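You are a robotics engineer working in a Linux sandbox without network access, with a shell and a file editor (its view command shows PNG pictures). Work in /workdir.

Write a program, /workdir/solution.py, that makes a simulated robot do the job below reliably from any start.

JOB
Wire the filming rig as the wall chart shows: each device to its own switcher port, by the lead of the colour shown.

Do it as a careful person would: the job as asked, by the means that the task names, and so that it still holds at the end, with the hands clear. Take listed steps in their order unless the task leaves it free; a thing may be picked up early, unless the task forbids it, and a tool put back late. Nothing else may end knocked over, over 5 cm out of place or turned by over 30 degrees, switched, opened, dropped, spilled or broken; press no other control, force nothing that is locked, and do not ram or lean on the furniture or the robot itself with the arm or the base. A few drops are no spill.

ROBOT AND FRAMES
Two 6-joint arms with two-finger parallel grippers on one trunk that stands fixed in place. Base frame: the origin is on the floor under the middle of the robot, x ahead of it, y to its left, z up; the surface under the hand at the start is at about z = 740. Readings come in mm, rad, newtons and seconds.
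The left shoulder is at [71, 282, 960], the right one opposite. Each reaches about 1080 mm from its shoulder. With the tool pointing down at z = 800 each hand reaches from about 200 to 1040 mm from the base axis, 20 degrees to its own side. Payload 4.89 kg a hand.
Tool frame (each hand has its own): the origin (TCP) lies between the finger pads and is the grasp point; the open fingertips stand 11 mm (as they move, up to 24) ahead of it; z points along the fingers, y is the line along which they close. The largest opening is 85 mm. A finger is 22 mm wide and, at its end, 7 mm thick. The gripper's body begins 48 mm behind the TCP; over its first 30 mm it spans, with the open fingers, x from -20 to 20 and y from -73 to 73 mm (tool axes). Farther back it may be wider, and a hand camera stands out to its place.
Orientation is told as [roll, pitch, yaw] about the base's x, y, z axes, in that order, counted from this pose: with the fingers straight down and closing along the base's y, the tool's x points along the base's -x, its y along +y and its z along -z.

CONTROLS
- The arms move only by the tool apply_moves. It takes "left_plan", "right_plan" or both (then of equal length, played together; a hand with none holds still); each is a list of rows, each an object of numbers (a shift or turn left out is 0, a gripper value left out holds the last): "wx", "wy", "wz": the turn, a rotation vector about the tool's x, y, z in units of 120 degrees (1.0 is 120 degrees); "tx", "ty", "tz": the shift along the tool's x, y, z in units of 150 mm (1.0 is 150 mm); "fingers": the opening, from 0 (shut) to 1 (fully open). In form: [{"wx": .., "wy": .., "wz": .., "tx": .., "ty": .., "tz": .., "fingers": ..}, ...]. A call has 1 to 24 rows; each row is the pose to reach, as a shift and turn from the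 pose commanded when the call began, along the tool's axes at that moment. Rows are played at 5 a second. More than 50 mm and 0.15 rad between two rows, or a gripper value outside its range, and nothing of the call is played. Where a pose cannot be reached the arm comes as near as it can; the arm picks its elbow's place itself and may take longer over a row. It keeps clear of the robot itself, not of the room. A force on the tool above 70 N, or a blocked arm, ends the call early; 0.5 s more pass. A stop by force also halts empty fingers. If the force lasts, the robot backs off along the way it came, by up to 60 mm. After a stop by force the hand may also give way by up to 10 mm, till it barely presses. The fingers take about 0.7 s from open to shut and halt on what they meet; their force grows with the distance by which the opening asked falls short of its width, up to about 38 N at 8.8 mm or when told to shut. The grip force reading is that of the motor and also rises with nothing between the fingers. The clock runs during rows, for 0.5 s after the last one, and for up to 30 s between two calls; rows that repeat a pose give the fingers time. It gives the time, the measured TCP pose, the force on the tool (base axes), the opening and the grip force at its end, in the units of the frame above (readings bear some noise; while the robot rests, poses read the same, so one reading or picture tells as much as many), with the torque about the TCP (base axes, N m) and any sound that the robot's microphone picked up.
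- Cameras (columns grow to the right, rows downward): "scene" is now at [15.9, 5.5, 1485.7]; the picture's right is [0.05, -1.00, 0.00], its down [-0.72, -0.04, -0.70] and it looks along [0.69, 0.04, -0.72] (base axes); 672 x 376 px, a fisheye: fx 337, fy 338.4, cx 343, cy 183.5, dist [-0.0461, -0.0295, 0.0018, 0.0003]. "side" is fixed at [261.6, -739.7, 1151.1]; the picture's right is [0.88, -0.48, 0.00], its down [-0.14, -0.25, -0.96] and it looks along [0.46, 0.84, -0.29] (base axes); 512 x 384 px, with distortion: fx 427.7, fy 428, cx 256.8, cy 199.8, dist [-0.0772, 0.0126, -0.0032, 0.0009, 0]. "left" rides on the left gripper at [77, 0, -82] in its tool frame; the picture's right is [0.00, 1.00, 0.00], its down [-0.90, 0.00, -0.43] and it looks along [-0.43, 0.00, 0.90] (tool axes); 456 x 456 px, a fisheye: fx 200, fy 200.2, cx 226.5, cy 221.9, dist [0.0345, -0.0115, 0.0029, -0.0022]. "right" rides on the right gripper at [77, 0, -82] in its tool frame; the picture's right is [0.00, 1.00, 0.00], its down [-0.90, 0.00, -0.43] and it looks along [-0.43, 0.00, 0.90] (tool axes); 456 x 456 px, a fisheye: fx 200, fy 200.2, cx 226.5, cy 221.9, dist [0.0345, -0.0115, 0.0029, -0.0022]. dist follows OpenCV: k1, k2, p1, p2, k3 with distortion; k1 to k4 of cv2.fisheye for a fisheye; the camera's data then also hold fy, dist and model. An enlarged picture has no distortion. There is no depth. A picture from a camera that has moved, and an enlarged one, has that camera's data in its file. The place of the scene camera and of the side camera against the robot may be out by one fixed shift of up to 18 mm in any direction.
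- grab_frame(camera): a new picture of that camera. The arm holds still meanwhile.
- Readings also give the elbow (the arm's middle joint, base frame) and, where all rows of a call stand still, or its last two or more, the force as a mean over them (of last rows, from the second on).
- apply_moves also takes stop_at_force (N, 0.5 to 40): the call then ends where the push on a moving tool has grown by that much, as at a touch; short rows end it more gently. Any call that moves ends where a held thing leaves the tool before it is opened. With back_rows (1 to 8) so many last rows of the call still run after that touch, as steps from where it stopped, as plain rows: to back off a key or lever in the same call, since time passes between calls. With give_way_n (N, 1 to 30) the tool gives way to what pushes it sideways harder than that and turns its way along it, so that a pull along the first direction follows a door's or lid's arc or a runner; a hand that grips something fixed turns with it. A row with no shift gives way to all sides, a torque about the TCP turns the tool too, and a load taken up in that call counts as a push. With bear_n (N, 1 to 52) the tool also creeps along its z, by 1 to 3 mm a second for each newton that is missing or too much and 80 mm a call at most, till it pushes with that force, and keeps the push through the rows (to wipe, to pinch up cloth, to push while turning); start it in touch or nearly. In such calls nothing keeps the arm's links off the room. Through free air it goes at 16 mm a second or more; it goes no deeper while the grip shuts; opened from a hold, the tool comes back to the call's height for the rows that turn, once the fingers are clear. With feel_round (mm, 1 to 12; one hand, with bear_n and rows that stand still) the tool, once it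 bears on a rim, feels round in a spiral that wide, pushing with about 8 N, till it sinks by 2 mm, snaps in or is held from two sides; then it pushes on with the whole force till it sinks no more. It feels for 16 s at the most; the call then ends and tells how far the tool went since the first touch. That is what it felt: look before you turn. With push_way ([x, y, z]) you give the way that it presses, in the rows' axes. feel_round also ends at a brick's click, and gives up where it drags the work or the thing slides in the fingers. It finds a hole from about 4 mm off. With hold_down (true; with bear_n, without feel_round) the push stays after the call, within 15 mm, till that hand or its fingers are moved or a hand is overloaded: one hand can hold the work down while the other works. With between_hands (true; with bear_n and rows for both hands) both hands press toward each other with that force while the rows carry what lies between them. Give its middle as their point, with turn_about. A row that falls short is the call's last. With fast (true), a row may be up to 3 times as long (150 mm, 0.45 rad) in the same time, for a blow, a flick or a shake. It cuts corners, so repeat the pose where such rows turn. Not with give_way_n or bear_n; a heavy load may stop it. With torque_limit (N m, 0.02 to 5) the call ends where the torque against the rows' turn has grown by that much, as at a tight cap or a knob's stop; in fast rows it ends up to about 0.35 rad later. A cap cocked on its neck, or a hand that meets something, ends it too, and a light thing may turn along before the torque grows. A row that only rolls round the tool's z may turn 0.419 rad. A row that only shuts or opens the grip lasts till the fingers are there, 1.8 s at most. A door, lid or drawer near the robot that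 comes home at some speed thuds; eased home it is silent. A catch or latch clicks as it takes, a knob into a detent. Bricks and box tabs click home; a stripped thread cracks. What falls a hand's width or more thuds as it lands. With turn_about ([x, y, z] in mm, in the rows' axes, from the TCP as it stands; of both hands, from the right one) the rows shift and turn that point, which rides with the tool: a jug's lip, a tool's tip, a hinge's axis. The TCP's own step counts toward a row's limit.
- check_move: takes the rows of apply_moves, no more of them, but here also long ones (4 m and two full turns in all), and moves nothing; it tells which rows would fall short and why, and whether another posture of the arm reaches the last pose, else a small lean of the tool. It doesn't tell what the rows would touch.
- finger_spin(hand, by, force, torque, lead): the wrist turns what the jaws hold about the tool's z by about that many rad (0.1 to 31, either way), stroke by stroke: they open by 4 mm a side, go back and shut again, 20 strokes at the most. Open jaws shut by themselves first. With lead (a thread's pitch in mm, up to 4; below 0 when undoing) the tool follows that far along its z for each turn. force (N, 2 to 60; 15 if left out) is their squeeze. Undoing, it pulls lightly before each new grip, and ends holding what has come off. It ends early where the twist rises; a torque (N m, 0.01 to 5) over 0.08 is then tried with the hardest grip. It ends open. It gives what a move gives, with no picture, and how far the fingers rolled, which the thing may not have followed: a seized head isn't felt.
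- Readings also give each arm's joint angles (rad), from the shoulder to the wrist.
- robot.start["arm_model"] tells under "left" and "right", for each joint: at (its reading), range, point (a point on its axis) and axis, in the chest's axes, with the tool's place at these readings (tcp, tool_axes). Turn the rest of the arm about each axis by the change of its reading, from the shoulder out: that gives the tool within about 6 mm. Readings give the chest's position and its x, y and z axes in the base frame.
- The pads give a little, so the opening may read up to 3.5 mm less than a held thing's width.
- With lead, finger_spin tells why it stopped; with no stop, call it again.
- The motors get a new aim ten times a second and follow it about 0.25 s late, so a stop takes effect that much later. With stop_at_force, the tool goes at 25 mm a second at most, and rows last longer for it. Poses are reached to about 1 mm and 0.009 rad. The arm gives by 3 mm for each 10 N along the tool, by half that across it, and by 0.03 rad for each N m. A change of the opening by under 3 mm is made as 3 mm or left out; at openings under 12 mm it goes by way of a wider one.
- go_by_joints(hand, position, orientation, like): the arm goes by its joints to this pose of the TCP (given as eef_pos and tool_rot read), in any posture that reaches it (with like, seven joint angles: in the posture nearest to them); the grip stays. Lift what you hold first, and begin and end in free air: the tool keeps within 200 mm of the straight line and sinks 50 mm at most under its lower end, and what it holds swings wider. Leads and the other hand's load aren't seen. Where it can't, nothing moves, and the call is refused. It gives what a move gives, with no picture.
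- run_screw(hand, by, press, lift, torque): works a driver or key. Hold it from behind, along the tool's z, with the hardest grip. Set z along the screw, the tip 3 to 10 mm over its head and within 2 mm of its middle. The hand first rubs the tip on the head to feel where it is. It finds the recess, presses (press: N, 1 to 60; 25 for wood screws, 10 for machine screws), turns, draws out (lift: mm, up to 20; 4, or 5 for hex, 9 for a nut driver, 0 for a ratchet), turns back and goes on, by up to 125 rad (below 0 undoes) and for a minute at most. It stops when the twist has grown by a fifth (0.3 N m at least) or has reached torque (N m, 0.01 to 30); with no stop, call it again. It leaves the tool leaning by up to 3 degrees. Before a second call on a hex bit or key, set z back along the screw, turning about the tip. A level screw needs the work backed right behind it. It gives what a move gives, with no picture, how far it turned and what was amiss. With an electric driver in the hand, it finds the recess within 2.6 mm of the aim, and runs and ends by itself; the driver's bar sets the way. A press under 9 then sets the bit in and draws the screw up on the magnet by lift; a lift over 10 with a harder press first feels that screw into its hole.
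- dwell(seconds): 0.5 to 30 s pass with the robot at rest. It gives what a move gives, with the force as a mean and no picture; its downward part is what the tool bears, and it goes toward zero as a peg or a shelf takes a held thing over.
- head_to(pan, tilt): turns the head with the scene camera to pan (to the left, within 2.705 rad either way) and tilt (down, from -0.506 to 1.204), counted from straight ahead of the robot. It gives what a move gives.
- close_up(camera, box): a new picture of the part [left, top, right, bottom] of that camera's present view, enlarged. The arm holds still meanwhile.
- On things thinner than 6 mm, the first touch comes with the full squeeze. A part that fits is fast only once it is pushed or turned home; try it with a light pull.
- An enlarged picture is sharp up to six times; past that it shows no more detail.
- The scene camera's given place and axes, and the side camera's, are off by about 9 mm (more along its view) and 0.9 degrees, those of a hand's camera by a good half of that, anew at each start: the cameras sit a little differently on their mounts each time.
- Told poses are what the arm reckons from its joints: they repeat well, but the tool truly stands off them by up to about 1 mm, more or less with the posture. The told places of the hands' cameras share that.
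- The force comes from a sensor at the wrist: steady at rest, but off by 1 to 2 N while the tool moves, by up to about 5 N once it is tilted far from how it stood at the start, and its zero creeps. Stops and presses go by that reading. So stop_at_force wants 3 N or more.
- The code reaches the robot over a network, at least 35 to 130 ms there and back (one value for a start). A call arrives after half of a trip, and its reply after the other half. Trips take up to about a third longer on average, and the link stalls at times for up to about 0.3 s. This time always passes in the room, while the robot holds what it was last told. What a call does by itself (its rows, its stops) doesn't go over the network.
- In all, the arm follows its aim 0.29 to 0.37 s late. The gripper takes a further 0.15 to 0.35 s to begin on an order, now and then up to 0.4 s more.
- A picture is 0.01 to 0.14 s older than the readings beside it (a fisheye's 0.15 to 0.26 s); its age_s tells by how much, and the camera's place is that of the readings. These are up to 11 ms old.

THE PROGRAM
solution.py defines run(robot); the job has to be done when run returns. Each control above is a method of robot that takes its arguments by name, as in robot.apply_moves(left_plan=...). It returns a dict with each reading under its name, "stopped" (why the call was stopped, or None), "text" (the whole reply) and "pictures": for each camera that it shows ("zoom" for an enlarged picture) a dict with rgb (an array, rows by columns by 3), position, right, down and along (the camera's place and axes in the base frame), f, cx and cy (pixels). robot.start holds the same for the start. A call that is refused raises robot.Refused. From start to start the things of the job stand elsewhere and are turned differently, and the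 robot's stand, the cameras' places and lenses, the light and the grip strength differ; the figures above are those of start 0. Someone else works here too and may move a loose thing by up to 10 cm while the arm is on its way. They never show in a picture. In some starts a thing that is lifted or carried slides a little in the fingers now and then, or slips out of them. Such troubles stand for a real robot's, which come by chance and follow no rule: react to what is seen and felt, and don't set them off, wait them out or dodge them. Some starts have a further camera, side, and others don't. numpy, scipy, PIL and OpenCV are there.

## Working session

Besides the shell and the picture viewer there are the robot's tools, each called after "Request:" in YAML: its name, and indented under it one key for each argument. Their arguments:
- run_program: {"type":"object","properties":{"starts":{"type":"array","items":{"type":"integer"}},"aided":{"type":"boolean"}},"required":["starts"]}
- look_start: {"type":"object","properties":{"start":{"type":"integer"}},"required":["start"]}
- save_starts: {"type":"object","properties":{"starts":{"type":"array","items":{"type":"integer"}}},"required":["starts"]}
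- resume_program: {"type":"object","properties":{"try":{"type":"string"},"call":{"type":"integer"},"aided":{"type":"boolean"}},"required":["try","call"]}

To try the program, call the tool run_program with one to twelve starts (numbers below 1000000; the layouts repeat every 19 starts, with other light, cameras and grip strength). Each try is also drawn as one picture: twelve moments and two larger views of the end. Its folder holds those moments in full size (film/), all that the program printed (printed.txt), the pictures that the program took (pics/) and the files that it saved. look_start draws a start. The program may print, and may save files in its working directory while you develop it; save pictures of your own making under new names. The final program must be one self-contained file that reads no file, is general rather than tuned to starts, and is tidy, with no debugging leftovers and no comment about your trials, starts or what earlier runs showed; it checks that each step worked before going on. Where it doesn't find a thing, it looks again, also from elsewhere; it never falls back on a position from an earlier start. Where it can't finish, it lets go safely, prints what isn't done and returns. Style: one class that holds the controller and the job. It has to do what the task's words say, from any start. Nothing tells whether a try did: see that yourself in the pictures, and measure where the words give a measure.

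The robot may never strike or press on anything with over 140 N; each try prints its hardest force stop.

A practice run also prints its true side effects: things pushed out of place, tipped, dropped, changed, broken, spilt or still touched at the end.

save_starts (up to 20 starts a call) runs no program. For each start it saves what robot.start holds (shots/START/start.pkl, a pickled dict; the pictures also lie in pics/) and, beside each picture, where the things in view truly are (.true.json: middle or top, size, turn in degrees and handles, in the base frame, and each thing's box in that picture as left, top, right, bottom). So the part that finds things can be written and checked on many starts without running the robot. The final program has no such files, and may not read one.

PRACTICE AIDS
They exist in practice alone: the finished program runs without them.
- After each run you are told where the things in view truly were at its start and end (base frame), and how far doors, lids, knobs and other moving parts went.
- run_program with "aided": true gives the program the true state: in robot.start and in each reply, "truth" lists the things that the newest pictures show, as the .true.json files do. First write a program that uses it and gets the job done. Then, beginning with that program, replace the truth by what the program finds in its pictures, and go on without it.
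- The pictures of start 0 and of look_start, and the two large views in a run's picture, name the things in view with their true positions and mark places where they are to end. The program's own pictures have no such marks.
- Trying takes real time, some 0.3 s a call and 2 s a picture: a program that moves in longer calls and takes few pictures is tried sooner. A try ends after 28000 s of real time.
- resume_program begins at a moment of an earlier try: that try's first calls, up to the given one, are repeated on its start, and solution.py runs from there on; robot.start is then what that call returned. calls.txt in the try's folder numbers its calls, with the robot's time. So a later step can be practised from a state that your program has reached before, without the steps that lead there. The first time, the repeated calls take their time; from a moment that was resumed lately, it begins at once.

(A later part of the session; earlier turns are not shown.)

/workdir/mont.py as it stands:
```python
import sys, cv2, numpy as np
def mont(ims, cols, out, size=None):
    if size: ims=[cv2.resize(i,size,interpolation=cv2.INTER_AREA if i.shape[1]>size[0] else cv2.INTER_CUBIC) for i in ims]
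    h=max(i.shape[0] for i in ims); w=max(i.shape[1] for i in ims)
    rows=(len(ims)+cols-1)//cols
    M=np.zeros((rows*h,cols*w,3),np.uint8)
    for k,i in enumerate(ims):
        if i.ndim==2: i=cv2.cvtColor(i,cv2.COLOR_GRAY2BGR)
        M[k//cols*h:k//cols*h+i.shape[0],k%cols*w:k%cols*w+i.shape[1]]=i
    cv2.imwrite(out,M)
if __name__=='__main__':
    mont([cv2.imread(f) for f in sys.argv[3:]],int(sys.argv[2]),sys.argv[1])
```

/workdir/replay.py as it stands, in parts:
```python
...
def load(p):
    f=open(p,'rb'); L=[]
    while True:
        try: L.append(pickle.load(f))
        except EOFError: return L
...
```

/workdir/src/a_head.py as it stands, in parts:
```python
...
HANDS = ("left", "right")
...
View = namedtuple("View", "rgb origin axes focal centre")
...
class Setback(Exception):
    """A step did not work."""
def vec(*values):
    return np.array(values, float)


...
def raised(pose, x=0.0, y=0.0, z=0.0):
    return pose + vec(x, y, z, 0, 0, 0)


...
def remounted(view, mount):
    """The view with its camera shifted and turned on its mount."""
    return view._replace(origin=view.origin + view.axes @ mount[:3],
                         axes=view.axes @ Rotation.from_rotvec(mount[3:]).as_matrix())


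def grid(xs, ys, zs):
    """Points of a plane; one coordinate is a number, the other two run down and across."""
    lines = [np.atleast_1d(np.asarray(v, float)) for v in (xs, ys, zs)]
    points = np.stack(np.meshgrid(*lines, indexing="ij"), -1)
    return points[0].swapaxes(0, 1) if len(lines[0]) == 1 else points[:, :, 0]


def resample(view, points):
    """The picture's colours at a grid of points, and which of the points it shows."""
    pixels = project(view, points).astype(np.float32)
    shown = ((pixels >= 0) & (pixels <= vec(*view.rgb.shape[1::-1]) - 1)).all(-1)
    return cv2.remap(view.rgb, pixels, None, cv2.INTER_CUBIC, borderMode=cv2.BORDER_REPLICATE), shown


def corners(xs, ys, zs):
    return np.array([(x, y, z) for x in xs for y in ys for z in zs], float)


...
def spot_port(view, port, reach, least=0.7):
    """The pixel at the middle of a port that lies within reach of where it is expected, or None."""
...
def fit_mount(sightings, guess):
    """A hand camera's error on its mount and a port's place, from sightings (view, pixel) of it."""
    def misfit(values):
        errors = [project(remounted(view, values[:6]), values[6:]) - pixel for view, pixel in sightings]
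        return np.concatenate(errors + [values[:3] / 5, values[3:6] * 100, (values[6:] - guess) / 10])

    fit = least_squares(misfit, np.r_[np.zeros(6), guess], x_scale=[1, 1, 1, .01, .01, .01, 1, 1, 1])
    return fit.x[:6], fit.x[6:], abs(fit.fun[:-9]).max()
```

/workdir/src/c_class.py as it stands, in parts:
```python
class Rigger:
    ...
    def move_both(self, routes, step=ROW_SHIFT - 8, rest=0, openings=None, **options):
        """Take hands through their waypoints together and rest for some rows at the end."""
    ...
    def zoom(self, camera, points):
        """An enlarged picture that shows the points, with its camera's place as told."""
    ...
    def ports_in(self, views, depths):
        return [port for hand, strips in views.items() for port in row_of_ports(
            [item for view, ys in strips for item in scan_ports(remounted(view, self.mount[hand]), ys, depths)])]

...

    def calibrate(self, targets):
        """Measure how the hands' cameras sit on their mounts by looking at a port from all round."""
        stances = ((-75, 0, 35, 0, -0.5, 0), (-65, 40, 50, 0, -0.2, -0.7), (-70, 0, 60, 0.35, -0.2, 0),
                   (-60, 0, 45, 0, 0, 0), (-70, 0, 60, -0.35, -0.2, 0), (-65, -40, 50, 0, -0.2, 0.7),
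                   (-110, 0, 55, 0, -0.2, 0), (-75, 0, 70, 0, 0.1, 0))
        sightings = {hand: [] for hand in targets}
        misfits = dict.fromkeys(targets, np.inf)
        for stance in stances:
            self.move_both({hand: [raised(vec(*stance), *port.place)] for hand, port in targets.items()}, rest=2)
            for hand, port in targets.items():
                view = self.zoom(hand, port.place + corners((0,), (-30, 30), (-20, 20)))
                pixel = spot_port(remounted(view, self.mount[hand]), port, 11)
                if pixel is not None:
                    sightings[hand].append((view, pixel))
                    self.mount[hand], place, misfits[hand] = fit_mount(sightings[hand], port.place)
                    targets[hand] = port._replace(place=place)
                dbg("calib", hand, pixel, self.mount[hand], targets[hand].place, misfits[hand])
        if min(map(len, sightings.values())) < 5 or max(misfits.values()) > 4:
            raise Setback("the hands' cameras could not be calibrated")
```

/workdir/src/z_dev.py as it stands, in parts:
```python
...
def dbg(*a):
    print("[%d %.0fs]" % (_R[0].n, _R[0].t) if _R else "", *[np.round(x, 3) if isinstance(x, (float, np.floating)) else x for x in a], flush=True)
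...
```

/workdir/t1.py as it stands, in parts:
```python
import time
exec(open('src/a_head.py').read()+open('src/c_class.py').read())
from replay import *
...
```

Request:
run_program:
  starts: [1,7,9,13,15,4]
  aided: true

```text
start 1: the program ran to its end; ended at 48 s after 52 calls; force stops 0; side effects: none; picture: runs/009_start1/film.png
truly, at the start (base frame, mm): red lead middle [695.0, 9.0, 744.0]; red plug middle [729.0, 266.0, 746.0], turned -11.0 degrees; red plug middle [658.0, -246.0, 746.0], turned -176.0 degrees; blue lead middle [786.0, -14.0, 743.0]; blue plug middle [752.0, 211.0, 746.0], turned 8.0 degrees; blue plug middle [824.0, -238.0, 748.0], turned -168.0 degrees; green lead middle [594.0, 36.0, 743.0]; green plug middle [585.0, 266.0, 746.0], turned 2.0 degrees; green plug middle [603.0, -193.0, 746.0], turned -178.0 degrees; white lead middle [820.0, -86.0, 743.0]; white plug middle [823.0, 177.0, 746.0], turned -1.0 degrees; white plug middle [817.0, -348.0, 746.0], turned 179.0 degrees; yellow lead middle [672.0, -137.0, 743.0]; yellow plug middle [648.0, 125.0, 746.0], turned 5.0 degrees; yellow plug middle [697.0, -398.0, 746.0], turned -175.0 degrees
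truly, at the end (base frame, mm): red lead middle [695.0, 9.0, 744.0]; red plug middle [729.0, 266.0, 746.0], turned -11.0 degrees; red plug middle [658.0, -246.0, 746.0], turned -176.0 degrees; blue lead middle [786.0, -14.0, 743.0]; blue plug middle [752.0, 211.0, 746.0], turned 8.0 degrees; blue plug middle [824.0, -238.0, 748.0], turned -168.0 degrees; green lead middle [594.0, 36.0, 743.0]; green plug middle [585.0, 266.0, 746.0], turned 2.0 degrees; green plug middle [603.0, -193.0, 746.0], turned -178.0 degrees; white lead middle [820.0, -86.0, 743.0]; white plug middle [823.0, 177.0, 746.0], turned -1.0 degrees; white plug middle [817.0, -348.0, 746.0], turned 179.0 degrees; yellow lead middle [672.0, -137.0, 743.0]; yellow plug middle [648.0, 125.0, 746.0], turned 5.0 degrees; yellow plug middle [697.0, -398.0, 746.0], turned -175.0 degrees
[5 4s] ['red', 'blue', 'green', 'white', 'yellow'] [847. -10. 740.] 0.0
[18 15s] calib left [225.162 214.806] [ 0.159  0.142 -0.037 -0.     0.    -0.   ] [-0.984 87.573 31.45 ] 0.001
[19 15s] calib right [220.857 229.639] [ 0.233 -0.385  0.108  0.     0.    -0.   ] [   5.698 -270.022   33.503] 0.002
[21 18s] calib left [214.212 228.587] [-0.015  0.272 -0.032 -0.    -0.     0.   ] [ 1.223 87.349 30.759] 0.006
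[22 18s] calib right [201.69  236.816] [-1.98  -0.832  0.598  0.001 -0.002 -0.   ] [   4.649 -272.551   33.143] 0.041
[24 21s] calib left [230.513 209.684] [-0.026  1.259  0.864 -0.001 -0.001 -0.002] [ 1.091 87.322 31.695] 0.113
[25 21s] calib right [236.915 216.972] [-0.698 -0.376  6.87   0.001 -0.002 -0.007] [   4.861 -270.965   31.727] 0.382
[27 23s] calib left [229.237 183.95 ] [ 0.752  1.207 -1.946  0.003 -0.007 -0.005] [ 1.449 86.79  31.342] 1.171
[28 23s] calib right [236.473 214.789] [-1.149  0.387  9.072 -0.     0.002 -0.001] [   4.467 -270.891   32.314] 0.526
[30 25s] calib left [235.673 206.835] [ 0.034  1.407 -2.399  0.003 -0.004 -0.007] [ 1.654 86.781 31.663] 1.616
[31 25s] calib right [251.232 232.087] [-0.714  0.166  8.517  0.002  0.    -0.003] [   4.534 -270.683   31.803] 0.896
[33 28s] calib left [262.996 215.27 ] [ 0.608  2.549 -1.756  0.006 -0.005 -0.004] [ 1.539 87.048 32.055] 1.634
[34 28s] calib right [260.062 247.749] [-0.985 -0.276  8.336  0.     0.001 -0.004] [   4.595 -270.775   31.67 ] 0.909
[36 31s] calib left [233.25  160.126] [ 1.228 -0.002 -2.157 -0.004 -0.007 -0.003] [ 1.628 87.046 31.623] 1.678
[37 31s] calib right [238.067 209.649] [-0.784 -0.122  8.364  0.001 -0.    -0.004] [   4.589 -270.767   31.7  ] 0.868
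[39 33s] calib left [233.64 149.11] [ 1.211 -0.005 -2.018 -0.004 -0.007 -0.003] [ 1.605 87.045 31.719] 1.683
[40 33s] calib right [235.594 191.779] [-0.744 -0.107  8.257  0.002 -0.    -0.003] [   4.613 -270.759   31.605] 0.887
[40 33s] RIG [854.302 -21.382 740.   ] -0.002
[40 33s] red [  0.32  298.809  32.   ] [ 0.018 86.96  32.   ] 0
[40 33s] blue [  0.07  178.863  32.   ] [ 0.01  42.949 32.   ] 2
[40 33s] green [-0.196 -0.907 32.   ] [  -0.257 -180.484   32.   ] 1
[40 33s] white [ -0.256 -44.704  32.   ] [   0.04  -270.724   32.   ] 3
[40 33s] yellow [ -0.21  -88.759  32.   ] [   0.462 -380.617   32.   ] 2
[52 48s] 87.333

start 7: the program crashed; ended at 30 s after 40 calls; force stops 0; side effects: none; picture: runs/009_start7/film.png
truly, at the start (base frame, mm): red lead middle [615.0, 19.0, 743.0]; red plug middle [634.0, 279.0, 746.0], turned -9.0 degrees; red plug middle [584.0, -240.0, 746.0], turned 174.0 degrees; blue lead middle [665.0, 223.0, 743.0]; blue plug middle [637.0, 446.0, 746.0], turned 9.0 degrees; blue plug middle [670.0, -3.0, 746.0], turned -176.0 degrees; green lead middle [453.0, 7.0, 744.0]; green plug middle [436.0, 236.0, 746.0], turned 6.0 degrees; green plug middle [482.0, -220.0, 746.0], turned -173.0 degrees; white lead middle [621.0, 121.0, 744.0]; white plug middle [680.0, 376.0, 746.0], turned -9.0 degrees; white plug middle [570.0, -135.0, 746.0], turned 169.0 degrees; yellow lead middle [465.0, 20.0, 743.0]; yellow plug middle [489.0, 280.0, 746.0], turned -6.0 degrees; yellow plug middle [446.0, -240.0, 746.0], turned -176.0 degrees
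truly, at the end (base frame, mm): red lead middle [615.0, 19.0, 743.0]; red plug middle [634.0, 279.0, 746.0], turned -9.0 degrees; red plug middle [584.0, -240.0, 746.0], turned 174.0 degrees; blue lead middle [665.0, 223.0, 743.0]; blue plug middle [637.0, 446.0, 746.0], turned 9.0 degrees; blue plug middle [670.0, -3.0, 746.0], turned -176.0 degrees; green lead middle [453.0, 7.0, 744.0]; green plug middle [436.0, 236.0, 746.0], turned 6.0 degrees; green plug middle [482.0, -220.0, 746.0], turned -173.0 degrees; white lead middle [621.0, 121.0, 744.0]; white plug middle [680.0, 376.0, 746.0], turned -9.0 degrees; white plug middle [570.0, -135.0, 746.0], turned 169.0 degrees; yellow lead middle [465.0, 20.0, 743.0]; yellow plug middle [489.0, 280.0, 746.0], turned -6.0 degrees; yellow plug middle [446.0, -240.0, 746.0], turned -176.0 degrees; torque multiplier leaflet middle [760.0, -128.0, 483.0], turned -180.0 degrees
[5 4s] ['red', 'blue', 'green', 'white', 'yellow'] [719. 110. 740.] 0.0
[18 13s] calib left [216.197 203.275] [ 0.311  0.358 -0.097 -0.     0.    -0.   ] [-3.839 88.746 30.613] 0.002
[19 13s] calib right [232.396 216.134] [ 0.031 -0.03   0.008  0.     0.    -0.   ] [  16.463 -268.345   32.118] 0.0
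[21 16s] calib left None [ 0.311  0.358 -0.097 -0.     0.    -0.   ] [-3.839 88.746 30.613] 0.002
[22 16s] calib right [213.375 225.371] [-0.616  0.002  0.144  0.    -0.001  0.   ] [  18.192 -269.101   31.445] 0.011
[24 18s] calib left [223.055 235.406] [-2.35   1.045 -0.89  -0.001 -0.002  0.002] [ 7.132 85.393 27.567] 0.08
[25 18s] calib right [234.059 206.924] [-0.199  1.489  3.599 -0.    -0.002 -0.005] [  18.029 -268.626   32.166] 0.27
[27 20s] calib left [250.411 202.531] [ 3.723  3.689 -0.37  -0.006  0.002 -0.003] [15.142 92.332 28.314] 0.152
[28 20s] calib right [231.673 191.386] [ 0.364  0.716  3.401 -0.002 -0.003 -0.008] [  18.355 -268.167   31.778] 0.44
[30 22s] calib left [200.616 169.62 ] [ 2.286  6.273  4.036 -0.008 -0.001 -0.003] [14.043 90.37  30.593] 0.353
[31 22s] calib right [228.51  208.403] [-0.446  1.248  5.    -0.008  0.001 -0.004] [  18.13  -268.633   33.04 ] 0.924
[33 25s] calib left [232.269 166.565] [ 1.575  6.659  3.91  -0.007 -0.    -0.006] [14.293 90.068 30.723] 0.354
[34 25s] calib right [257.257 214.272] [-0.025  1.231  5.02  -0.007 -0.001 -0.002] [  17.998 -268.594   33.025] 1.001
[36 27s] calib left [213.831 126.417] [ 0.435  8.378  4.302 -0.002  0.004 -0.012] [14.186 90.064 31.238] 0.637
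[37 27s] calib right [236.221 165.112] [-0.098  0.236  4.778 -0.011 -0.001 -0.003] [  18.045 -268.606   32.819] 0.81
[39 29s] calib left [214.579 110.507] [ 0.395  8.388  4.355 -0.002  0.004 -0.013] [14.158 90.043 31.258] 0.78
[40 29s] calib right [234.445 159.139] [-0.029  0.211  4.307 -0.009 -0.001 -0.002] [  18.13  -268.596   32.486] 0.949
Traceback (most recent call last):
  File "solution.py", line 460, in run
    g.survey_ports(cols); dbg('RIG',g.origin,g.heading[1,0])
    ~~~~~~~~~~~~~~^^^^^^
  File "solution.py", line 395, in survey_ports
    raise Setback("the devices' ports do not match the switcher's")
<run_path>.Setback: the devices' ports do not match the switcher's

start 9: the program ran to its end; ended at 44 s after 52 calls; force stops 0; side effects: none; picture: runs/009_start9/film.png
truly, at the start (base frame, mm): red lead middle [699.0, 12.0, 748.0]; red plug middle [630.0, 259.0, 746.0], turned 21.0 degrees; red plug middle [716.0, -247.0, 746.0], turned -174.0 degrees; blue lead middle [709.0, 203.0, 743.0]; blue plug middle [698.0, 430.0, 746.0], turned 3.0 degrees; blue plug middle [720.0, -24.0, 746.0], turned -177.0 degrees; green lead middle [580.0, 161.0, 743.0]; green plug middle [598.0, 391.0, 746.0], turned -5.0 degrees; green plug middle [561.0, -68.0, 746.0], turned 175.0 degrees; white lead middle [611.0, -7.0, 743.0]; white plug middle [611.0, 256.0, 746.0], turned 2.0 degrees; white plug middle [609.0, -269.0, 746.0], turned 180.0 degrees; yellow lead middle [667.0, 100.0, 743.0]; yellow plug middle [655.0, 362.0, 746.0], turned 5.0 degrees; yellow plug middle [674.0, -162.0, 746.0], turned -178.0 degrees
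truly, at the end (base frame, mm): red lead middle [699.0, 12.0, 748.0]; red plug middle [630.0, 259.0, 746.0], turned 21.0 degrees; red plug middle [716.0, -247.0, 746.0], turned -174.0 degrees; blue lead middle [709.0, 203.0, 743.0]; blue plug middle [698.0, 430.0, 746.0], turned 3.0 degrees; blue plug middle [720.0, -24.0, 746.0], turned -177.0 degrees; green lead middle [580.0, 161.0, 743.0]; green plug middle [598.0, 391.0, 746.0], turned -5.0 degrees; green plug middle [561.0, -68.0, 746.0], turned 175.0 degrees; white lead middle [611.0, -7.0, 743.0]; white plug middle [611.0, 256.0, 746.0], turned 2.0 degrees; white plug middle [609.0, -269.0, 746.0], turned 180.0 degrees; yellow lead middle [667.0, 100.0, 743.0]; yellow plug middle [655.0, 362.0, 746.0], turned 5.0 degrees; yellow plug middle [674.0, -162.0, 746.0], turned -178.0 degrees; socket set leaflet middle [810.0, 296.0, 483.0], turned -180.0 degrees
[5 4s] ['red', 'blue', 'green', 'white', 'yellow'] [781. 158. 740.] 0.0
[18 13s] calib left [235.116 214.881] [-0.135 -0.037  0.01   0.    -0.     0.   ] [ 2.176 88.901 32.144] 0.001
[19 13s] calib right [231.617 214.891] [-0.067  0.071 -0.019 -0.    -0.     0.   ] [   0.203 -273.158   31.724] 0.0
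[21 16s] calib left [233.292 238.975] [-2.305 -0.19   0.643  0.001 -0.002  0.   ] [ 6.143 86.367 30.202] 0.042
[22 16s] calib right [189.505 216.699] [ 1.08   0.068 -0.259 -0.     0.001 -0.   ] [  -2.152 -271.839   32.721] 0.018
[24 18s] calib left [245.145 213.356] [-2.507  0.151  0.238  0.    -0.002 -0.   ] [ 6.061 86.127 30.769] 0.045
[25 18s] calib right [222.668 208.632] [ 0.856 -0.943 -2.605  0.001  0.001  0.004] [  -2.108 -272.125   32.142] 0.2
[27 20s] calib left [252.9   189.721] [-2.716  0.341  0.651  0.    -0.001  0.001] [ 5.955 86.104 30.9  ] 0.108
[28 20s] calib right [222.145 187.984] [ 2.462 -2.007 -4.574  0.001 -0.006 -0.006] [  -1.33  -271.594   31.209] 1.034
[30 22s] calib left [253.84  204.248] [-2.756  0.521  2.668 -0.005 -0.001  0.007] [ 5.509 85.626 31.854] 0.394
[31 22s] calib right [218.988 214.84 ] [ 1.905 -1.217 -3.023 -0.002 -0.003 -0.002] [  -1.541 -271.918   32.352] 1.382
[33 24s] calib left [281.024 220.164] [-2.119  1.569  3.142 -0.002 -0.003  0.009] [ 5.422 85.914 32.171] 0.477
[34 24s] calib right [251.359 221.326] [ 2.61  -0.8   -2.768 -0.    -0.006  0.001] [  -1.76  -271.821   32.466] 1.44
[36 27s] calib left [259.681 168.897] [-1.907  1.22   3.082 -0.003 -0.004  0.01 ] [ 5.429 85.918 32.113] 0.483
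[37 27s] calib right [221.486 165.795] [ 1.966 -0.972 -2.864 -0.001 -0.003 -0.   ] [  -1.754 -271.843   32.417] 1.587
[39 29s] calib left [258.788 160.535] [-1.821  1.213  2.685 -0.002 -0.004  0.01 ] [ 5.497 85.937 31.823] 0.773
[40 29s] calib right [221.157 163.134] [ 1.93  -0.994 -2.59  -0.002 -0.003 -0.   ] [  -1.804 -271.847   32.617] 1.579
[40 29s] RIG [754.049 129.735 740.   ] 0.005
[40 29s] red [  0.938 299.942  32.   ] [-0.248 85.94  32.   ] 0
[40 29s] blue [  0.415 178.533  32.   ] [-0.464 41.838 32.   ] 2
[40 29s] green [-0.718 -1.901 32.   ] [   0.986 -182.106   32.   ] 1
[40 29s] white [ -0.628 -45.838  32.   ] [   0.534 -272.148   32.   ] 3
[40 29s] yellow [ -1.132 -89.209  32.   ] [   0.316 -382.455   32.   ] 2
[52 44s] 79.568

start 13: the program crashed; ended at 31 s after 40 calls; force stops 0; side effects: none; picture: runs/009_start13/film.png
truly, at the start (base frame, mm): red lead middle [562.0, 73.0, 743.0]; red plug middle [550.0, 335.0, 746.0], turned 2.0 degrees; red plug middle [573.0, -190.0, 746.0], turned -177.0 degrees; blue lead middle [695.0, 31.0, 743.0]; blue plug middle [680.0, 258.0, 746.0], turned 4.0 degrees; blue plug middle [709.0, -196.0, 746.0], turned -176.0 degrees; green lead middle [501.0, -80.0, 743.0]; green plug middle [503.0, 150.0, 746.0], turned -1.0 degrees; green plug middle [499.0, -310.0, 746.0], turned 179.0 degrees; white lead middle [618.0, -14.0, 743.0]; white plug middle [617.0, 249.0, 746.0], turned 0.0 degrees; white plug middle [620.0, -276.0, 746.0], turned -180.0 degrees; yellow lead middle [545.0, -112.0, 743.0]; yellow plug middle [556.0, 151.0, 748.0], turned -4.0 degrees; yellow plug middle [534.0, -374.0, 746.0], turned 178.0 degrees
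truly, at the end (base frame, mm): red lead middle [562.0, 73.0, 743.0]; red plug middle [550.0, 335.0, 746.0], turned 2.0 degrees; red plug middle [573.0, -190.0, 746.0], turned -177.0 degrees; blue lead middle [695.0, 31.0, 743.0]; blue plug middle [680.0, 258.0, 746.0], turned 4.0 degrees; blue plug middle [709.0, -196.0, 746.0], turned -176.0 degrees; green lead middle [501.0, -80.0, 743.0]; green plug middle [503.0, 150.0, 746.0], turned -1.0 degrees; green plug middle [499.0, -310.0, 746.0], turned 179.0 degrees; white lead middle [618.0, -14.0, 743.0]; white plug middle [617.0, 249.0, 746.0], turned 0.0 degrees; white plug middle [620.0, -276.0, 746.0], turned -180.0 degrees; yellow lead middle [545.0, -112.0, 743.0]; yellow plug middle [556.0, 151.0, 748.0], turned -4.0 degrees; yellow plug middle [534.0, -374.0, 746.0], turned 178.0 degrees; torque multiplier leaflet middle [810.0, -228.0, 483.0], turned -180.0 degrees
0
[18 14s] calib left [245.785 232.648] [-0.408 -0.436  0.127  0.    -0.     0.   ] [ 1.384 88.479 33.713] 0.002
[19 14s] calib right [222.503 232.075] [ 0.153 -0.466  0.134  0.     0.    -0.   ] [ -12.412 -265.367   33.823] 0.003
[21 16s] calib left [166.708 226.8  ] [-3.067 -2.099  1.198  0.003 -0.002  0.   ] [-10.017  85.484  35.423] 0.074
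[22 16s] calib right [226.968 248.406] [-4.273 -1.087  1.145  0.002 -0.004 -0.   ] [  -9.319 -270.506   31.473] 0.085
[24 19s] calib left [246.227 237.952] [-2.148 -3.464  4.572  0.003 -0.001 -0.003] [-9.555 86.77  32.817] 0.153
[25 19s] calib right None [-4.273 -1.087  1.145  0.002 -0.004 -0.   ] [  -9.319 -270.506   31.473] 0.085
[27 21s] calib left [249.373 233.607] [-2.12  -3.687  4.2    0.003 -0.001 -0.004] [-9.515 86.786 32.662] 0.167
[28 21s] calib right None [-4.273 -1.087  1.145  0.002 -0.004 -0.   ] [  -9.319 -270.506   31.473] 0.085
[30 23s] calib left [251.798 252.502] [-3.063 -3.166  3.05   0.006  0.005 -0.007] [-9.201 87.035 32.915] 0.401
[31 23s] calib right None [-4.273 -1.087  1.145  0.002 -0.004 -0.   ] [  -9.319 -270.506   31.473] 0.085
[33 26s] calib left [274.23  267.354] [-2.581 -4.312  2.328  0.004  0.002 -0.006] [-9.445 86.951 32.36 ] 1.194
[34 26s] calib right None [-4.273 -1.087  1.145  0.002 -0.004 -0.   ] [  -9.319 -270.506   31.473] 0.085
[36 28s] calib left [246.428 216.297] [-0.87  -4.631  2.314  0.003 -0.005 -0.001] [-9.389 87.049 32.297] 1.685
[37 28s] calib right [267.716 194.017] [-2.711 -0.042  4.391  0.004 -0.009  0.009] [ -10.119 -270.396   31.508] 0.391
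[39 30s] calib left [245.074 207.412] [-0.961 -4.62   2.203  0.004 -0.005 -0.002] [-9.374 87.033 32.199] 1.687
[40 30s] calib right [266.374 177.75 ] [-3.593  0.112  5.201  0.003 -0.005  0.013] [ -10.375 -270.553   31.617] 0.754
Traceback (most recent call last):
  File "solution.py", line 460, in run
    g.survey_ports(cols); dbg('RIG',g.origin,g.heading[1,0])
    ~~~~~~~~~~~~~~^^^^^^
  File "solution.py", line 387, in survey_ports
    self.calibrate({"left": ports[2], "right": ports[-2]})
    ~~~~~~~~~~~~~~^^^^^^^^^^^^^^^^^^^^^^^^^^^^^^^^^^^^^^^^
  File "solution.py", line 430, in calibrate
    raise Setback("the hands' cameras could not be calibrated")
<run_path>.Setback: the hands' cameras could not be calibrated

start 15: the program ran to its end; ended at 45 s after 54 calls; force stops 0; side effects: none; picture: runs/009_start15/film.png
truly, at the start (base frame, mm): red lead middle [590.0, 85.0, 743.0]; red plug middle [582.0, 348.0, 746.0], turned 2.0 degrees; red plug middle [598.0, -178.0, 746.0], turned -178.0 degrees; blue lead middle [665.0, 54.0, 743.0]; blue plug middle [659.0, 281.0, 748.0], turned 1.0 degrees; blue plug middle [673.0, -173.0, 746.0], turned -178.0 degrees; green lead middle [513.0, 71.0, 743.0]; green plug middle [515.0, 301.0, 746.0], turned 0.0 degrees; green plug middle [511.0, -159.0, 746.0], turned 180.0 degrees; white lead middle [676.0, 112.0, 743.0]; white plug middle [628.0, 370.0, 746.0], turned 11.0 degrees; white plug middle [723.0, -147.0, 746.0], turned -170.0 degrees; yellow lead middle [556.0, -20.0, 743.0]; yellow plug middle [549.0, 242.0, 746.0], turned 2.0 degrees; yellow plug middle [563.0, -283.0, 746.0], turned -178.0 degrees
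truly, at the end (base frame, mm): red lead middle [590.0, 85.0, 743.0]; red plug middle [582.0, 348.0, 746.0], turned 2.0 degrees; red plug middle [598.0, -178.0, 746.0], turned -178.0 degrees; blue lead middle [665.0, 54.0, 743.0]; blue plug middle [659.0, 281.0, 748.0], turned 1.0 degrees; blue plug middle [673.0, -173.0, 746.0], turned -178.0 degrees; green lead middle [513.0, 71.0, 743.0]; green plug middle [515.0, 301.0, 746.0], turned 0.0 degrees; green plug middle [511.0, -159.0, 746.0], turned 180.0 degrees; white lead middle [676.0, 112.0, 743.0]; white plug middle [628.0, 370.0, 746.0], turned 11.0 degrees; white plug middle [723.0, -147.0, 746.0], turned -170.0 degrees; yellow lead middle [556.0, -20.0, 743.0]; yellow plug middle [549.0, 242.0, 746.0], turned 2.0 degrees; yellow plug middle [563.0, -283.0, 746.0], turned -178.0 degrees
[5 4s] ['red', 'blue', 'green', 'white', 'yellow'] [735.  88. 740.] 0.0
[18 13s] calib left [244.211 224.016] [-0.321 -0.215  0.061  0.    -0.     0.   ] [ 0.593 89.064 32.833] 0.002
[19 13s] calib right [228.019 240.55 ] [ 0.015 -0.471  0.134  0.     0.    -0.   ] [  -7.702 -270.728   33.842] 0.003
[21 15s] calib left [186.753 226.134] [-1.222 -1.002  0.523  0.001 -0.001 -0.   ] [-5.194 88.014 33.864] 0.03
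[22 15s] calib right [197.057 226.599] [ 0.128 -0.229  0.029  0.     0.    -0.   ] [  -9.045 -270.589   34.651] 0.003
[24 18s] calib left [232.599 221.243] [-0.461 -3.094  0.954  0.003  0.001  0.002] [-4.765 88.964 30.985] 0.13
[25 18s] calib right [216.117 213.533] [ 1.439 -1.695  4.07   0.002  0.001 -0.002] [  -8.533 -268.944   31.462] 0.142
[27 20s] calib left [230.753 226.699] [ 1.564 -3.412  0.067  0.006 -0.008 -0.007] [-4.092 89.737 30.214] 0.978
[28 20s] calib right [219.095 218.149] [ 1.815 -1.935  3.017  0.003 -0.001 -0.005] [  -8.331 -268.968   31.184] 0.559
[30 22s] calib left [224.039 235.469] [ 0.072 -1.422  2.616  0.001 -0.001 -0.   ] [-4.377 89.012 32.584] 1.92
[31 22s] calib right [223.884 228.257] [ 2.444 -1.729  4.687  0.    -0.005  0.001] [  -8.773 -269.307   31.574] 0.842
[33 24s] calib left [259.26  243.648] [ 0.034 -2.16   2.356 -0.001 -0.002 -0.001] [-4.424 88.898 32.349] 1.827
[34 24s] calib right [245.912 253.396] [ 2.868 -0.945  5.032  0.003 -0.006  0.003] [  -8.873 -269.162   31.813] 0.984
[36 27s] calib left [237.457 198.216] [-0.753 -3.203  1.997 -0.004  0.002 -0.002] [-4.371 88.888 32.069] 1.685
[37 27s] calib right [217.838 202.968] [ 1.787 -0.813  5.012  0.003 -0.001 -0.   ] [  -8.877 -269.203   31.839] 1.26
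[39 29s] calib left [233.822 184.409] [-0.591 -3.169  1.761 -0.003  0.001 -0.002] [-4.307 88.915 31.821] 1.692
[40 29s] calib right [219.199 187.06 ] [ 1.752 -0.822  5.091  0.003 -0.001 -0.   ] [  -8.895 -269.21    31.908] 1.228
[40 29s] RIG [754.489  77.067 740.   ] -0.001
[40 29s] red [ -1.371 299.896  32.   ] [ 0.31  88.643 32.   ] 0
[40 29s] blue [ -0.622 180.505  32.   ] [ 0.636 44.348 32.   ] 2
[40 29s] green [ 0.841  0.152 32.   ] [  -2.113 -179.724   32.   ] 1
[40 29s] white [  1.614 -44.36   32.   ] [  -1.273 -269.779   32.   ] 3
[40 29s] yellow [  1.951 -88.902  32.   ] [   0.026 -380.675   32.   ] 2
[54 45s] 77.721

start 4: the program ran to its end; ended at 42 s after 50 calls; force stops 0; side effects: none; picture: runs/009_start4/film.png
truly, at the start (base frame, mm): red lead middle [545.0, 31.0, 743.0]; red plug middle [534.0, 294.0, 746.0], turned 2.0 degrees; red plug middle [554.0, -231.0, 746.0], turned -179.0 degrees; blue lead middle [712.0, -5.0, 744.0]; blue plug middle [709.0, 222.0, 746.0], turned 4.0 degrees; blue plug middle [715.0, -231.0, 746.0], turned -177.0 degrees; green lead middle [504.0, -205.0, 743.0]; green plug middle [509.0, 25.0, 746.0], turned -1.0 degrees; green plug middle [498.0, -435.0, 746.0], turned 179.0 degrees; white lead middle [692.0, -136.0, 743.0]; white plug middle [680.0, 125.0, 746.0], turned 8.0 degrees; white plug middle [678.0, -398.0, 746.0], turned 176.0 degrees; yellow lead middle [556.0, -134.0, 743.0]; yellow plug middle [484.0, 112.0, 746.0], turned 30.0 degrees; yellow plug middle [582.0, -395.0, 746.0], turned -177.0 degrees
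truly, at the end (base frame, mm): red lead middle [545.0, 31.0, 743.0]; red plug middle [534.0, 294.0, 746.0], turned 2.0 degrees; red plug middle [554.0, -231.0, 746.0], turned -179.0 degrees; blue lead middle [712.0, -5.0, 744.0]; blue plug middle [709.0, 222.0, 746.0], turned 4.0 degrees; blue plug middle [715.0, -231.0, 746.0], turned -177.0 degrees; green lead middle [504.0, -205.0, 743.0]; green plug middle [509.0, 25.0, 746.0], turned -1.0 degrees; green plug middle [498.0, -435.0, 746.0], turned 179.0 degrees; white lead middle [692.0, -136.0, 743.0]; white plug middle [680.0, 125.0, 746.0], turned 8.0 degrees; white plug middle [678.0, -398.0, 746.0], turned 176.0 degrees; yellow lead middle [556.0, -134.0, 743.0]; yellow plug middle [484.0, 112.0, 746.0], turned 30.0 degrees; yellow plug middle [582.0, -395.0, 746.0], turned -177.0 degrees
[5 4s] ['red', 'blue', 'green', 'white', 'yellow'] [757. -20. 740.] 0.0
[18 14s] calib left [257.193 243.075] [-0.676 -0.709  0.218  0.001 -0.001  0.   ] [-0.337 87.967 34.816] 0.004
[19 14s] calib right [227.259 228.432] [ 0.152 -0.161  0.045  0.     0.    -0.   ] [  -3.167 -259.258   32.625] 0.001
[21 16s] calib left None [-0.676 -0.709  0.218  0.001 -0.001  0.   ] [-0.337 87.967 34.816] 0.004
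[22 16s] calib right [240.698 254.12 ] [-7.162 -1.36   2.222  0.003 -0.006 -0.   ] [   1.488 -267.761   28.425] 0.145
[24 19s] calib left [215.987 210.9  ] [ 1.774 -5.227  7.267  0.005  0.003 -0.002] [-5.608 91.077 29.114] 0.226
[25 19s] calib right [288.475 225.535] [-8.062  1.582  1.88   0.001 -0.007 -0.001] [   0.801 -268.854   32.195] 0.181
[27 21s] calib left [213.245 258.399] [ 1.733 -2.272 10.148  0.004 -0.004 -0.012] [-3.92  90.148 30.878] 0.76
[28 21s] calib right [299.871 190.008] [-9.109  2.014  7.429 -0.006  0.003 -0.   ] [   0.373 -267.925   32.791] 1.267
[30 22s] calib left [223.751 255.464] [ 0.517 -0.973 10.543  0.003  0.002 -0.011] [-3.687 89.897 32.113] 1.419
[31 22s] calib right [296.516 205.437] [-7.995  1.938  8.16  -0.005 -0.003  0.001] [   0.077 -267.788   32.435] 1.378
[33 25s] calib left [239.311 269.5  ] [ 1.616 -0.156 10.761  0.006  0.001 -0.006] [-3.822 90.503 32.374] 1.617
[34 25s] calib right [319.71  225.281] [-6.656  3.479  8.551  0.002 -0.005  0.007] [  -0.02  -267.199   32.758] 2.197
[36 27s] calib left [211.817 220.738] [ 0.036 -1.946 10.461 -0.     0.009 -0.01 ] [-3.91  90.587 31.942] 1.592
[37 27s] calib right [291.537 174.047] [-5.759  2.55   8.464 -0.003 -0.009  0.009] [  -0.029 -267.172   32.673] 2.272
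[39 29s] calib left [214.371 202.112] [ 0.087 -1.894 10.378  0.     0.009 -0.01 ] [-3.844 90.577 31.863] 1.526
[40 29s] calib right [286.36 167.97] [-5.744  2.535  8.676 -0.004 -0.01   0.009] [  -0.065 -267.177   32.846] 2.33
[40 29s] RIG [754.667 -25.747 740.   ] 0.009
[40 29s] red [  0.166 301.065  32.   ] [-0.161 89.964 32.   ] 0
[40 29s] blue [ -0.232 181.979  32.   ] [-0.282 45.852 32.   ] 2
[40 29s] green [-0.555  1.899 32.   ] [   1.559 -177.105   32.   ] 1
[40 29s] white [  0.111 -42.659  32.   ] [   0.365 -267.091   32.   ] 3
[40 29s] yellow [  0.114 -87.113  32.   ] [  -1.085 -376.774   32.   ] 2
[50 42s] 68.494
```

```bash
cd /workdir && python - <<'EOF'
s=open('src/c_class.py').read()
s=s.replace('''        self.calibrate({"left": ports[2], "right": ports[-2]})
        ports = self.ports_in(views, np.arange(-12, 13, 6))
''','''        flat = [port for port in ports if not port.kind.round]
        targets = self.calibrate({hand: min(flat, key=lambda port: abs(port.place[1] - y))
                                  for hand, y in zip(HANDS, (130, -290))})
        ports = self.ports_in(views, np.mean([port.place[0] for port in targets.values()]) + vec(-6, 0, 6))
''')
a=s.index('    def calibrate')
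s=s[:a]+'''    def calibrate(self, targets):
        """Measure how the hands' cameras sit on their mounts by looking at a port from all round."""
        stances = ((-75, 0, 35, 0, -0.5, 0), (-75, 0, 70, 0, 0.1, 0), (-65, 40, 50, 0, -0.2, -0.7),
                   (-70, 0, 60, 0.35, -0.2, 0), (-60, 0, 45, 0, 0, 0), (-70, 0, 60, -0.35, -0.2, 0),
                   (-65, -40, 50, 0, -0.2, 0.7), (-110, 0, 55, 0, -0.2, 0))
        views = {hand: [] for hand in targets}
        for stance in stances:
            self.move_both({hand: [raised(vec(*stance), *port.place)] for hand, port in targets.items()}, rest=2)
            for hand, port in targets.items():
                views[hand].append(self.zoom(hand, port.place + corners((0,), (-36, 36), (-25, 25))))
        placed = {}
        for hand, port in targets.items():
            for reach, least in ((20, 0.6), (8, 0.7), (3, 0.8)):
                pixels = [spot_port(remounted(view, self.mount[hand]), port, reach, least) for view in views[hand]]
                sightings = [(view, pixel) for view, pixel in zip(views[hand], pixels) if pixel is not None]
                if len(sightings) < 5:
                    raise Setback("the hands' cameras could not be calibrated")
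                self.mount[hand], place = fit_mount(sightings, port.place)
                port = placed[hand] = port._replace(place=place)
                dbg("calib", hand, len(sightings), self.mount[hand], place)
        return placed
'''
open('src/c_class.py','w').write(s)
s=open('src/a_head.py').read()
s=s.replace('''    fit = least_squares(misfit, np.r_[np.zeros(6), guess], x_scale=[1, 1, 1, .01, .01, .01, 1, 1, 1])
    return fit.x[:6], fit.x[6:], abs(fit.fun[:-9]).max()''','''    values = np.r_[np.zeros(6), guess]
    for loss in ("linear", "soft_l1", "cauchy"):
        values = least_squares(misfit, values, loss=loss, f_scale=3, x_scale=[1, 1, 1, .01, .01, .01, 1, 1, 1]).x
    return values[:6], values[6:]''')
open('src/a_head.py','w').write(s)
EOF
cat > t2.py <<'EOF'
exec(open('src/a_head.py').read())
import pickle,glob
from mont import mont
ims=[]
for st in (1,9,15,4):
    o=pickle.load(open(glob.glob(f'runs/009_start{st}/keep/*over*')[0],'rb'))
    views=[View(*v) for v in o[:3]]
    pts=grid(np.arange(20,-340,-.8),np.arange(480,-480,-.8),3)
    M=np.zeros(pts.shape,np.uint8)
    for v in views:
        rgb,sh=resample(v,pts); M[sh]=rgb[sh]
        print(v.rgb.shape,v.focal,v.origin)
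    ims.append(M[...,::-1])
mont(ims,1,'v/m.png')
EOF
python t2.py
```

```text
(456, 456, 3) 215.2 [-190.02979285  -25.85598076  423.31311853]
(456, 456, 3) 449.0 [-190.03010146  -25.75618352  423.31311853]
(456, 456, 3) 215.2 [-190.03010184  -25.75598167  423.31311853]
(456, 456, 3) 214.7 [-186.3401939   -31.79857971  419.59560064]
(456, 456, 3) 450.7 [-186.3400106   -31.798312    419.59560064]
(456, 456, 3) 215.2 [-186.3400106   -31.798312    419.59547938]
(456, 456, 3) 215.2 [-189.56775057  -28.46322725  419.05093892]
(456, 456, 3) 453.9 [-189.56775057  -28.46322725  419.05093892]
(456, 456, 3) 214.7 [-189.56779972  -28.36305114  419.05087979]
(456, 456, 3) 214.7 [-184.31096467  -28.70689398  412.0078758 ]
(456, 456, 3) 453.9 [-184.31007298  -28.60689796  412.0078758 ]
(456, 456, 3) 214.7 [-184.30796632  -28.5072915   412.10767773]
```

View /workdir/v/m.png

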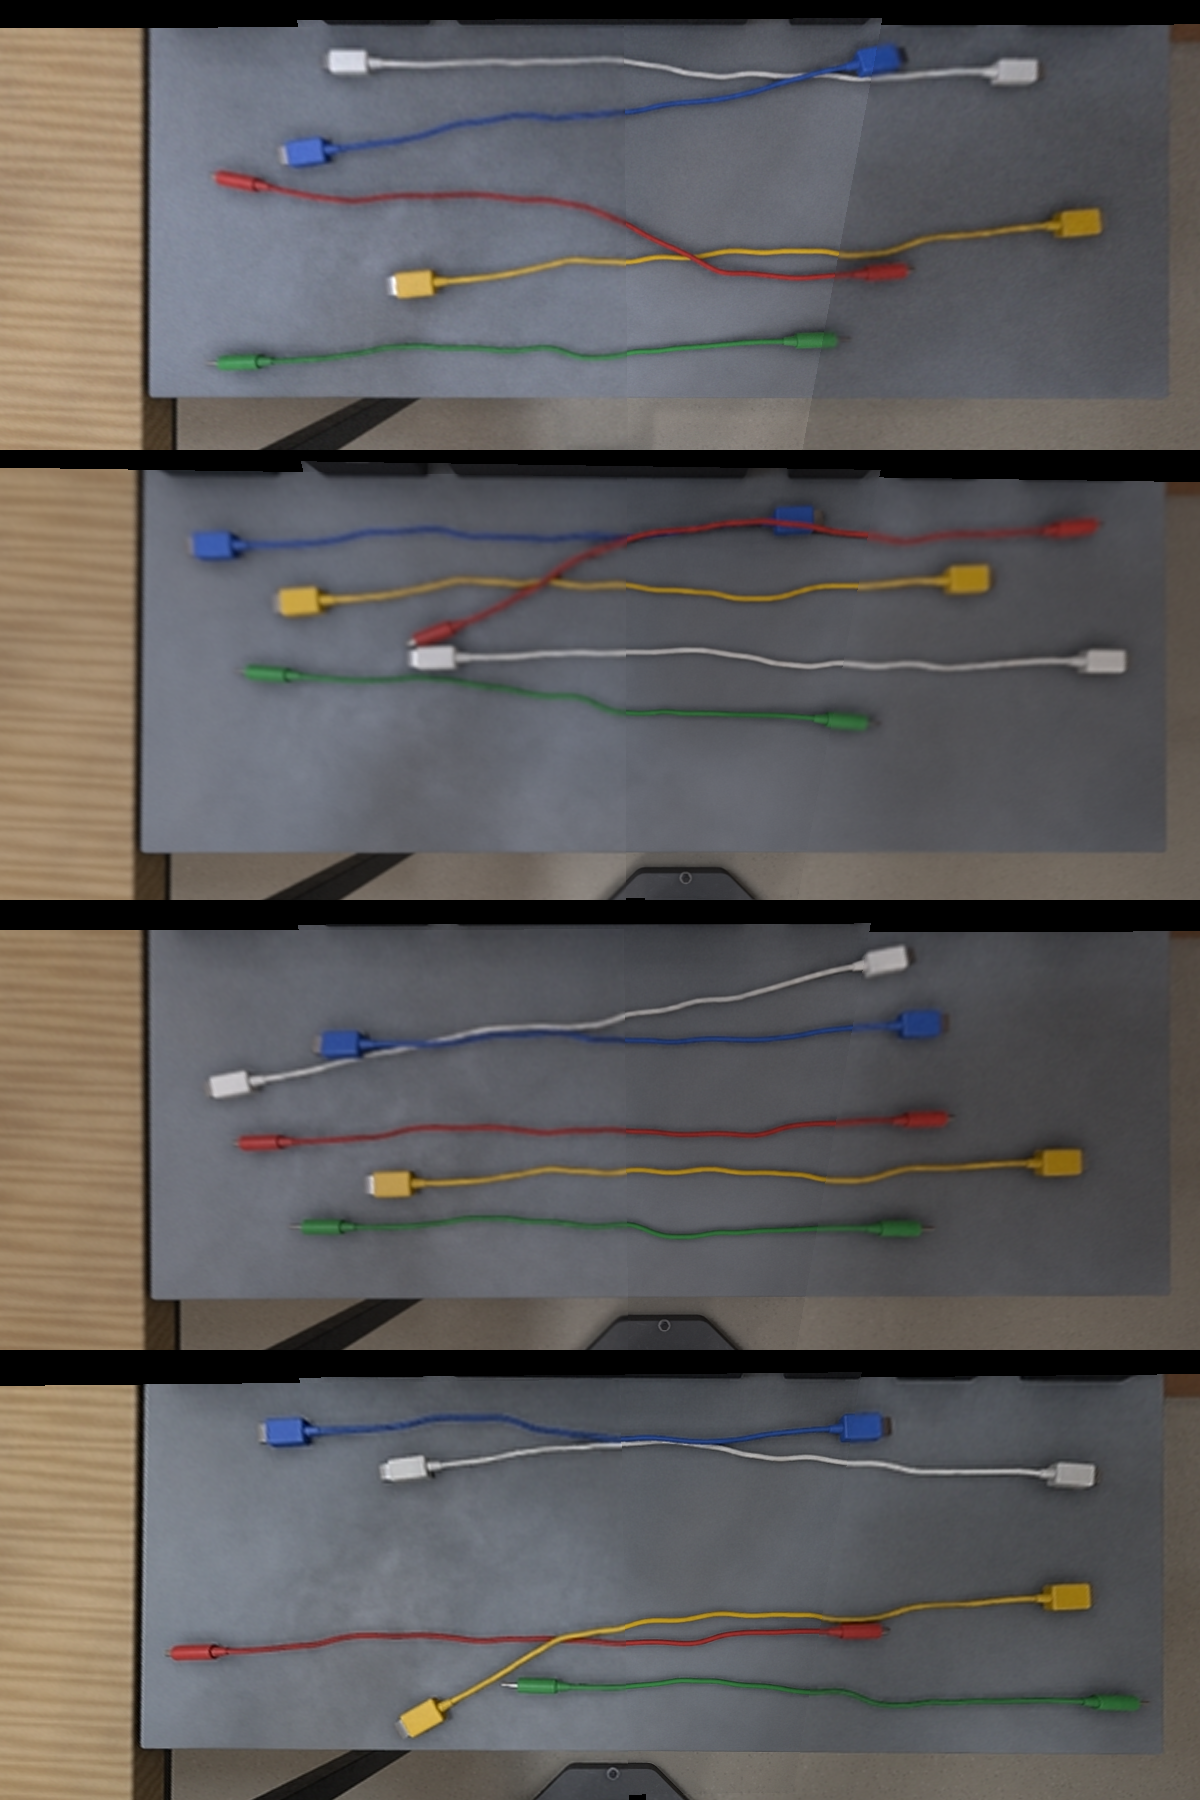

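```bash
cd /workdir && cat > t3.py <<'EOF'
exec(open('src/a_head.py').read())
import pickle,glob
from mont import mont
ims=[]
for st in (1,9,15,4):
    for f in sorted(glob.glob(f'runs/009_start{st}/keep/*hover*')):
        n,c,az,v=pickle.load(open(f,'rb')); v=View(*v)
        pts=grid(c[0]+np.arange(45,-45,-.4),c[1]+np.arange(45,-45,-.4),6)
        rgb,sh=resample(v,pts); rgb[~sh]=0
        ims.append(rgb[...,::-1])
mont(ims,6,'v/m.png')
EOF
python t3.py; ls runs/005*/ runs/006*/ runs/006*/pics | head -60
```

```text
runs/005_start0/:
calls.txt
film
film.png
g0.pkl
g0.png
g1.pkl
g1.png
g2.pkl
g2.png
g3.pkl
g3.png
g4.pkl
g4.png
g5.pkl
g5.png
pics
printed.txt
s1.pkl
s1.png
s2.pkl
s2.png
s3.pkl
s3.png
s4.pkl
s4.png
solution.py

runs/006_start0/:
calls.txt
film
film.png
g0.pkl
g0.png
g2.pkl
g2.png
g3.pkl
g3.png
pics
printed.txt
s2.pkl
s2.png
solution.py

runs/006_start0/pics:
000_left.json
000_left.png
000_right.json
000_right.png
000_scene.json
000_scene.png
000_side.json
000_side.png
009_zoom.json
009_zoom.png
015_zoom.json
015_zoom.png
016_zoom.json
016_zoom.png
122_zoom.json
```

View /workdir/v/m.png

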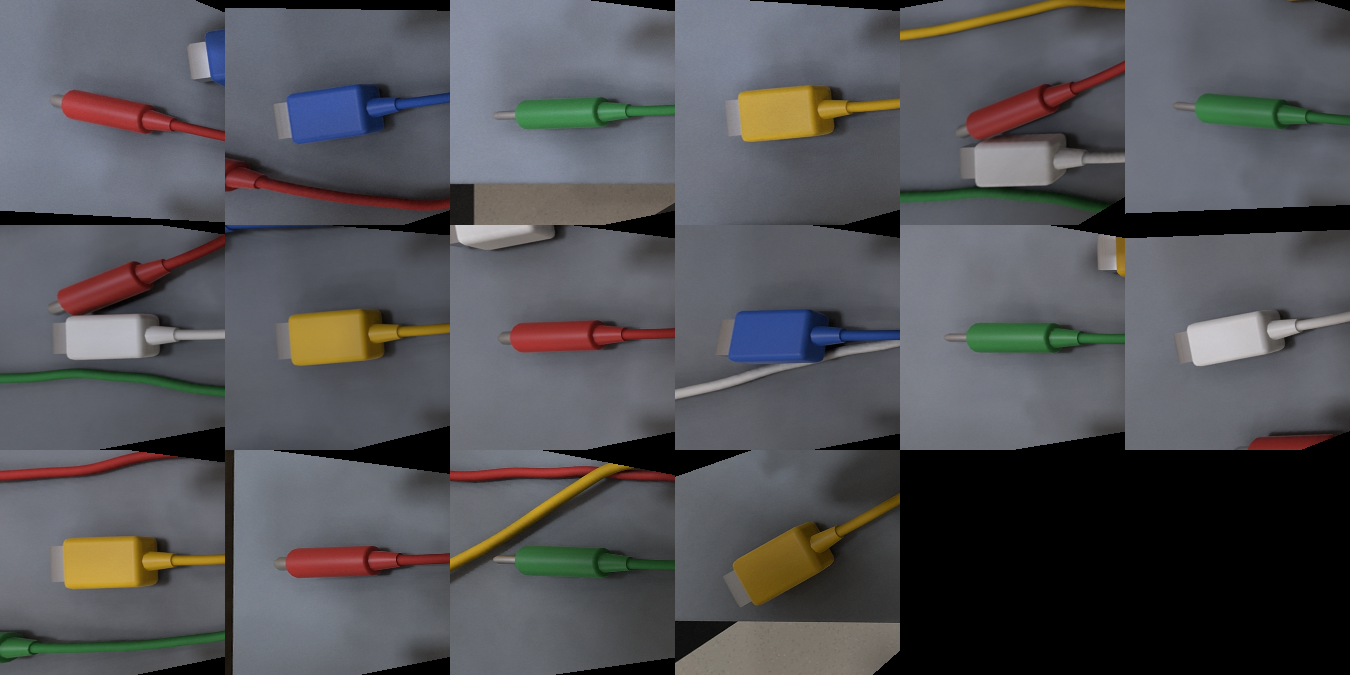

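```bash
cd /workdir && python mont.py v/m.png 3 runs/005_start0/g{0,2,4}.png runs/006_start0/g{0,2,3}.png
```

```text
(no output)
```

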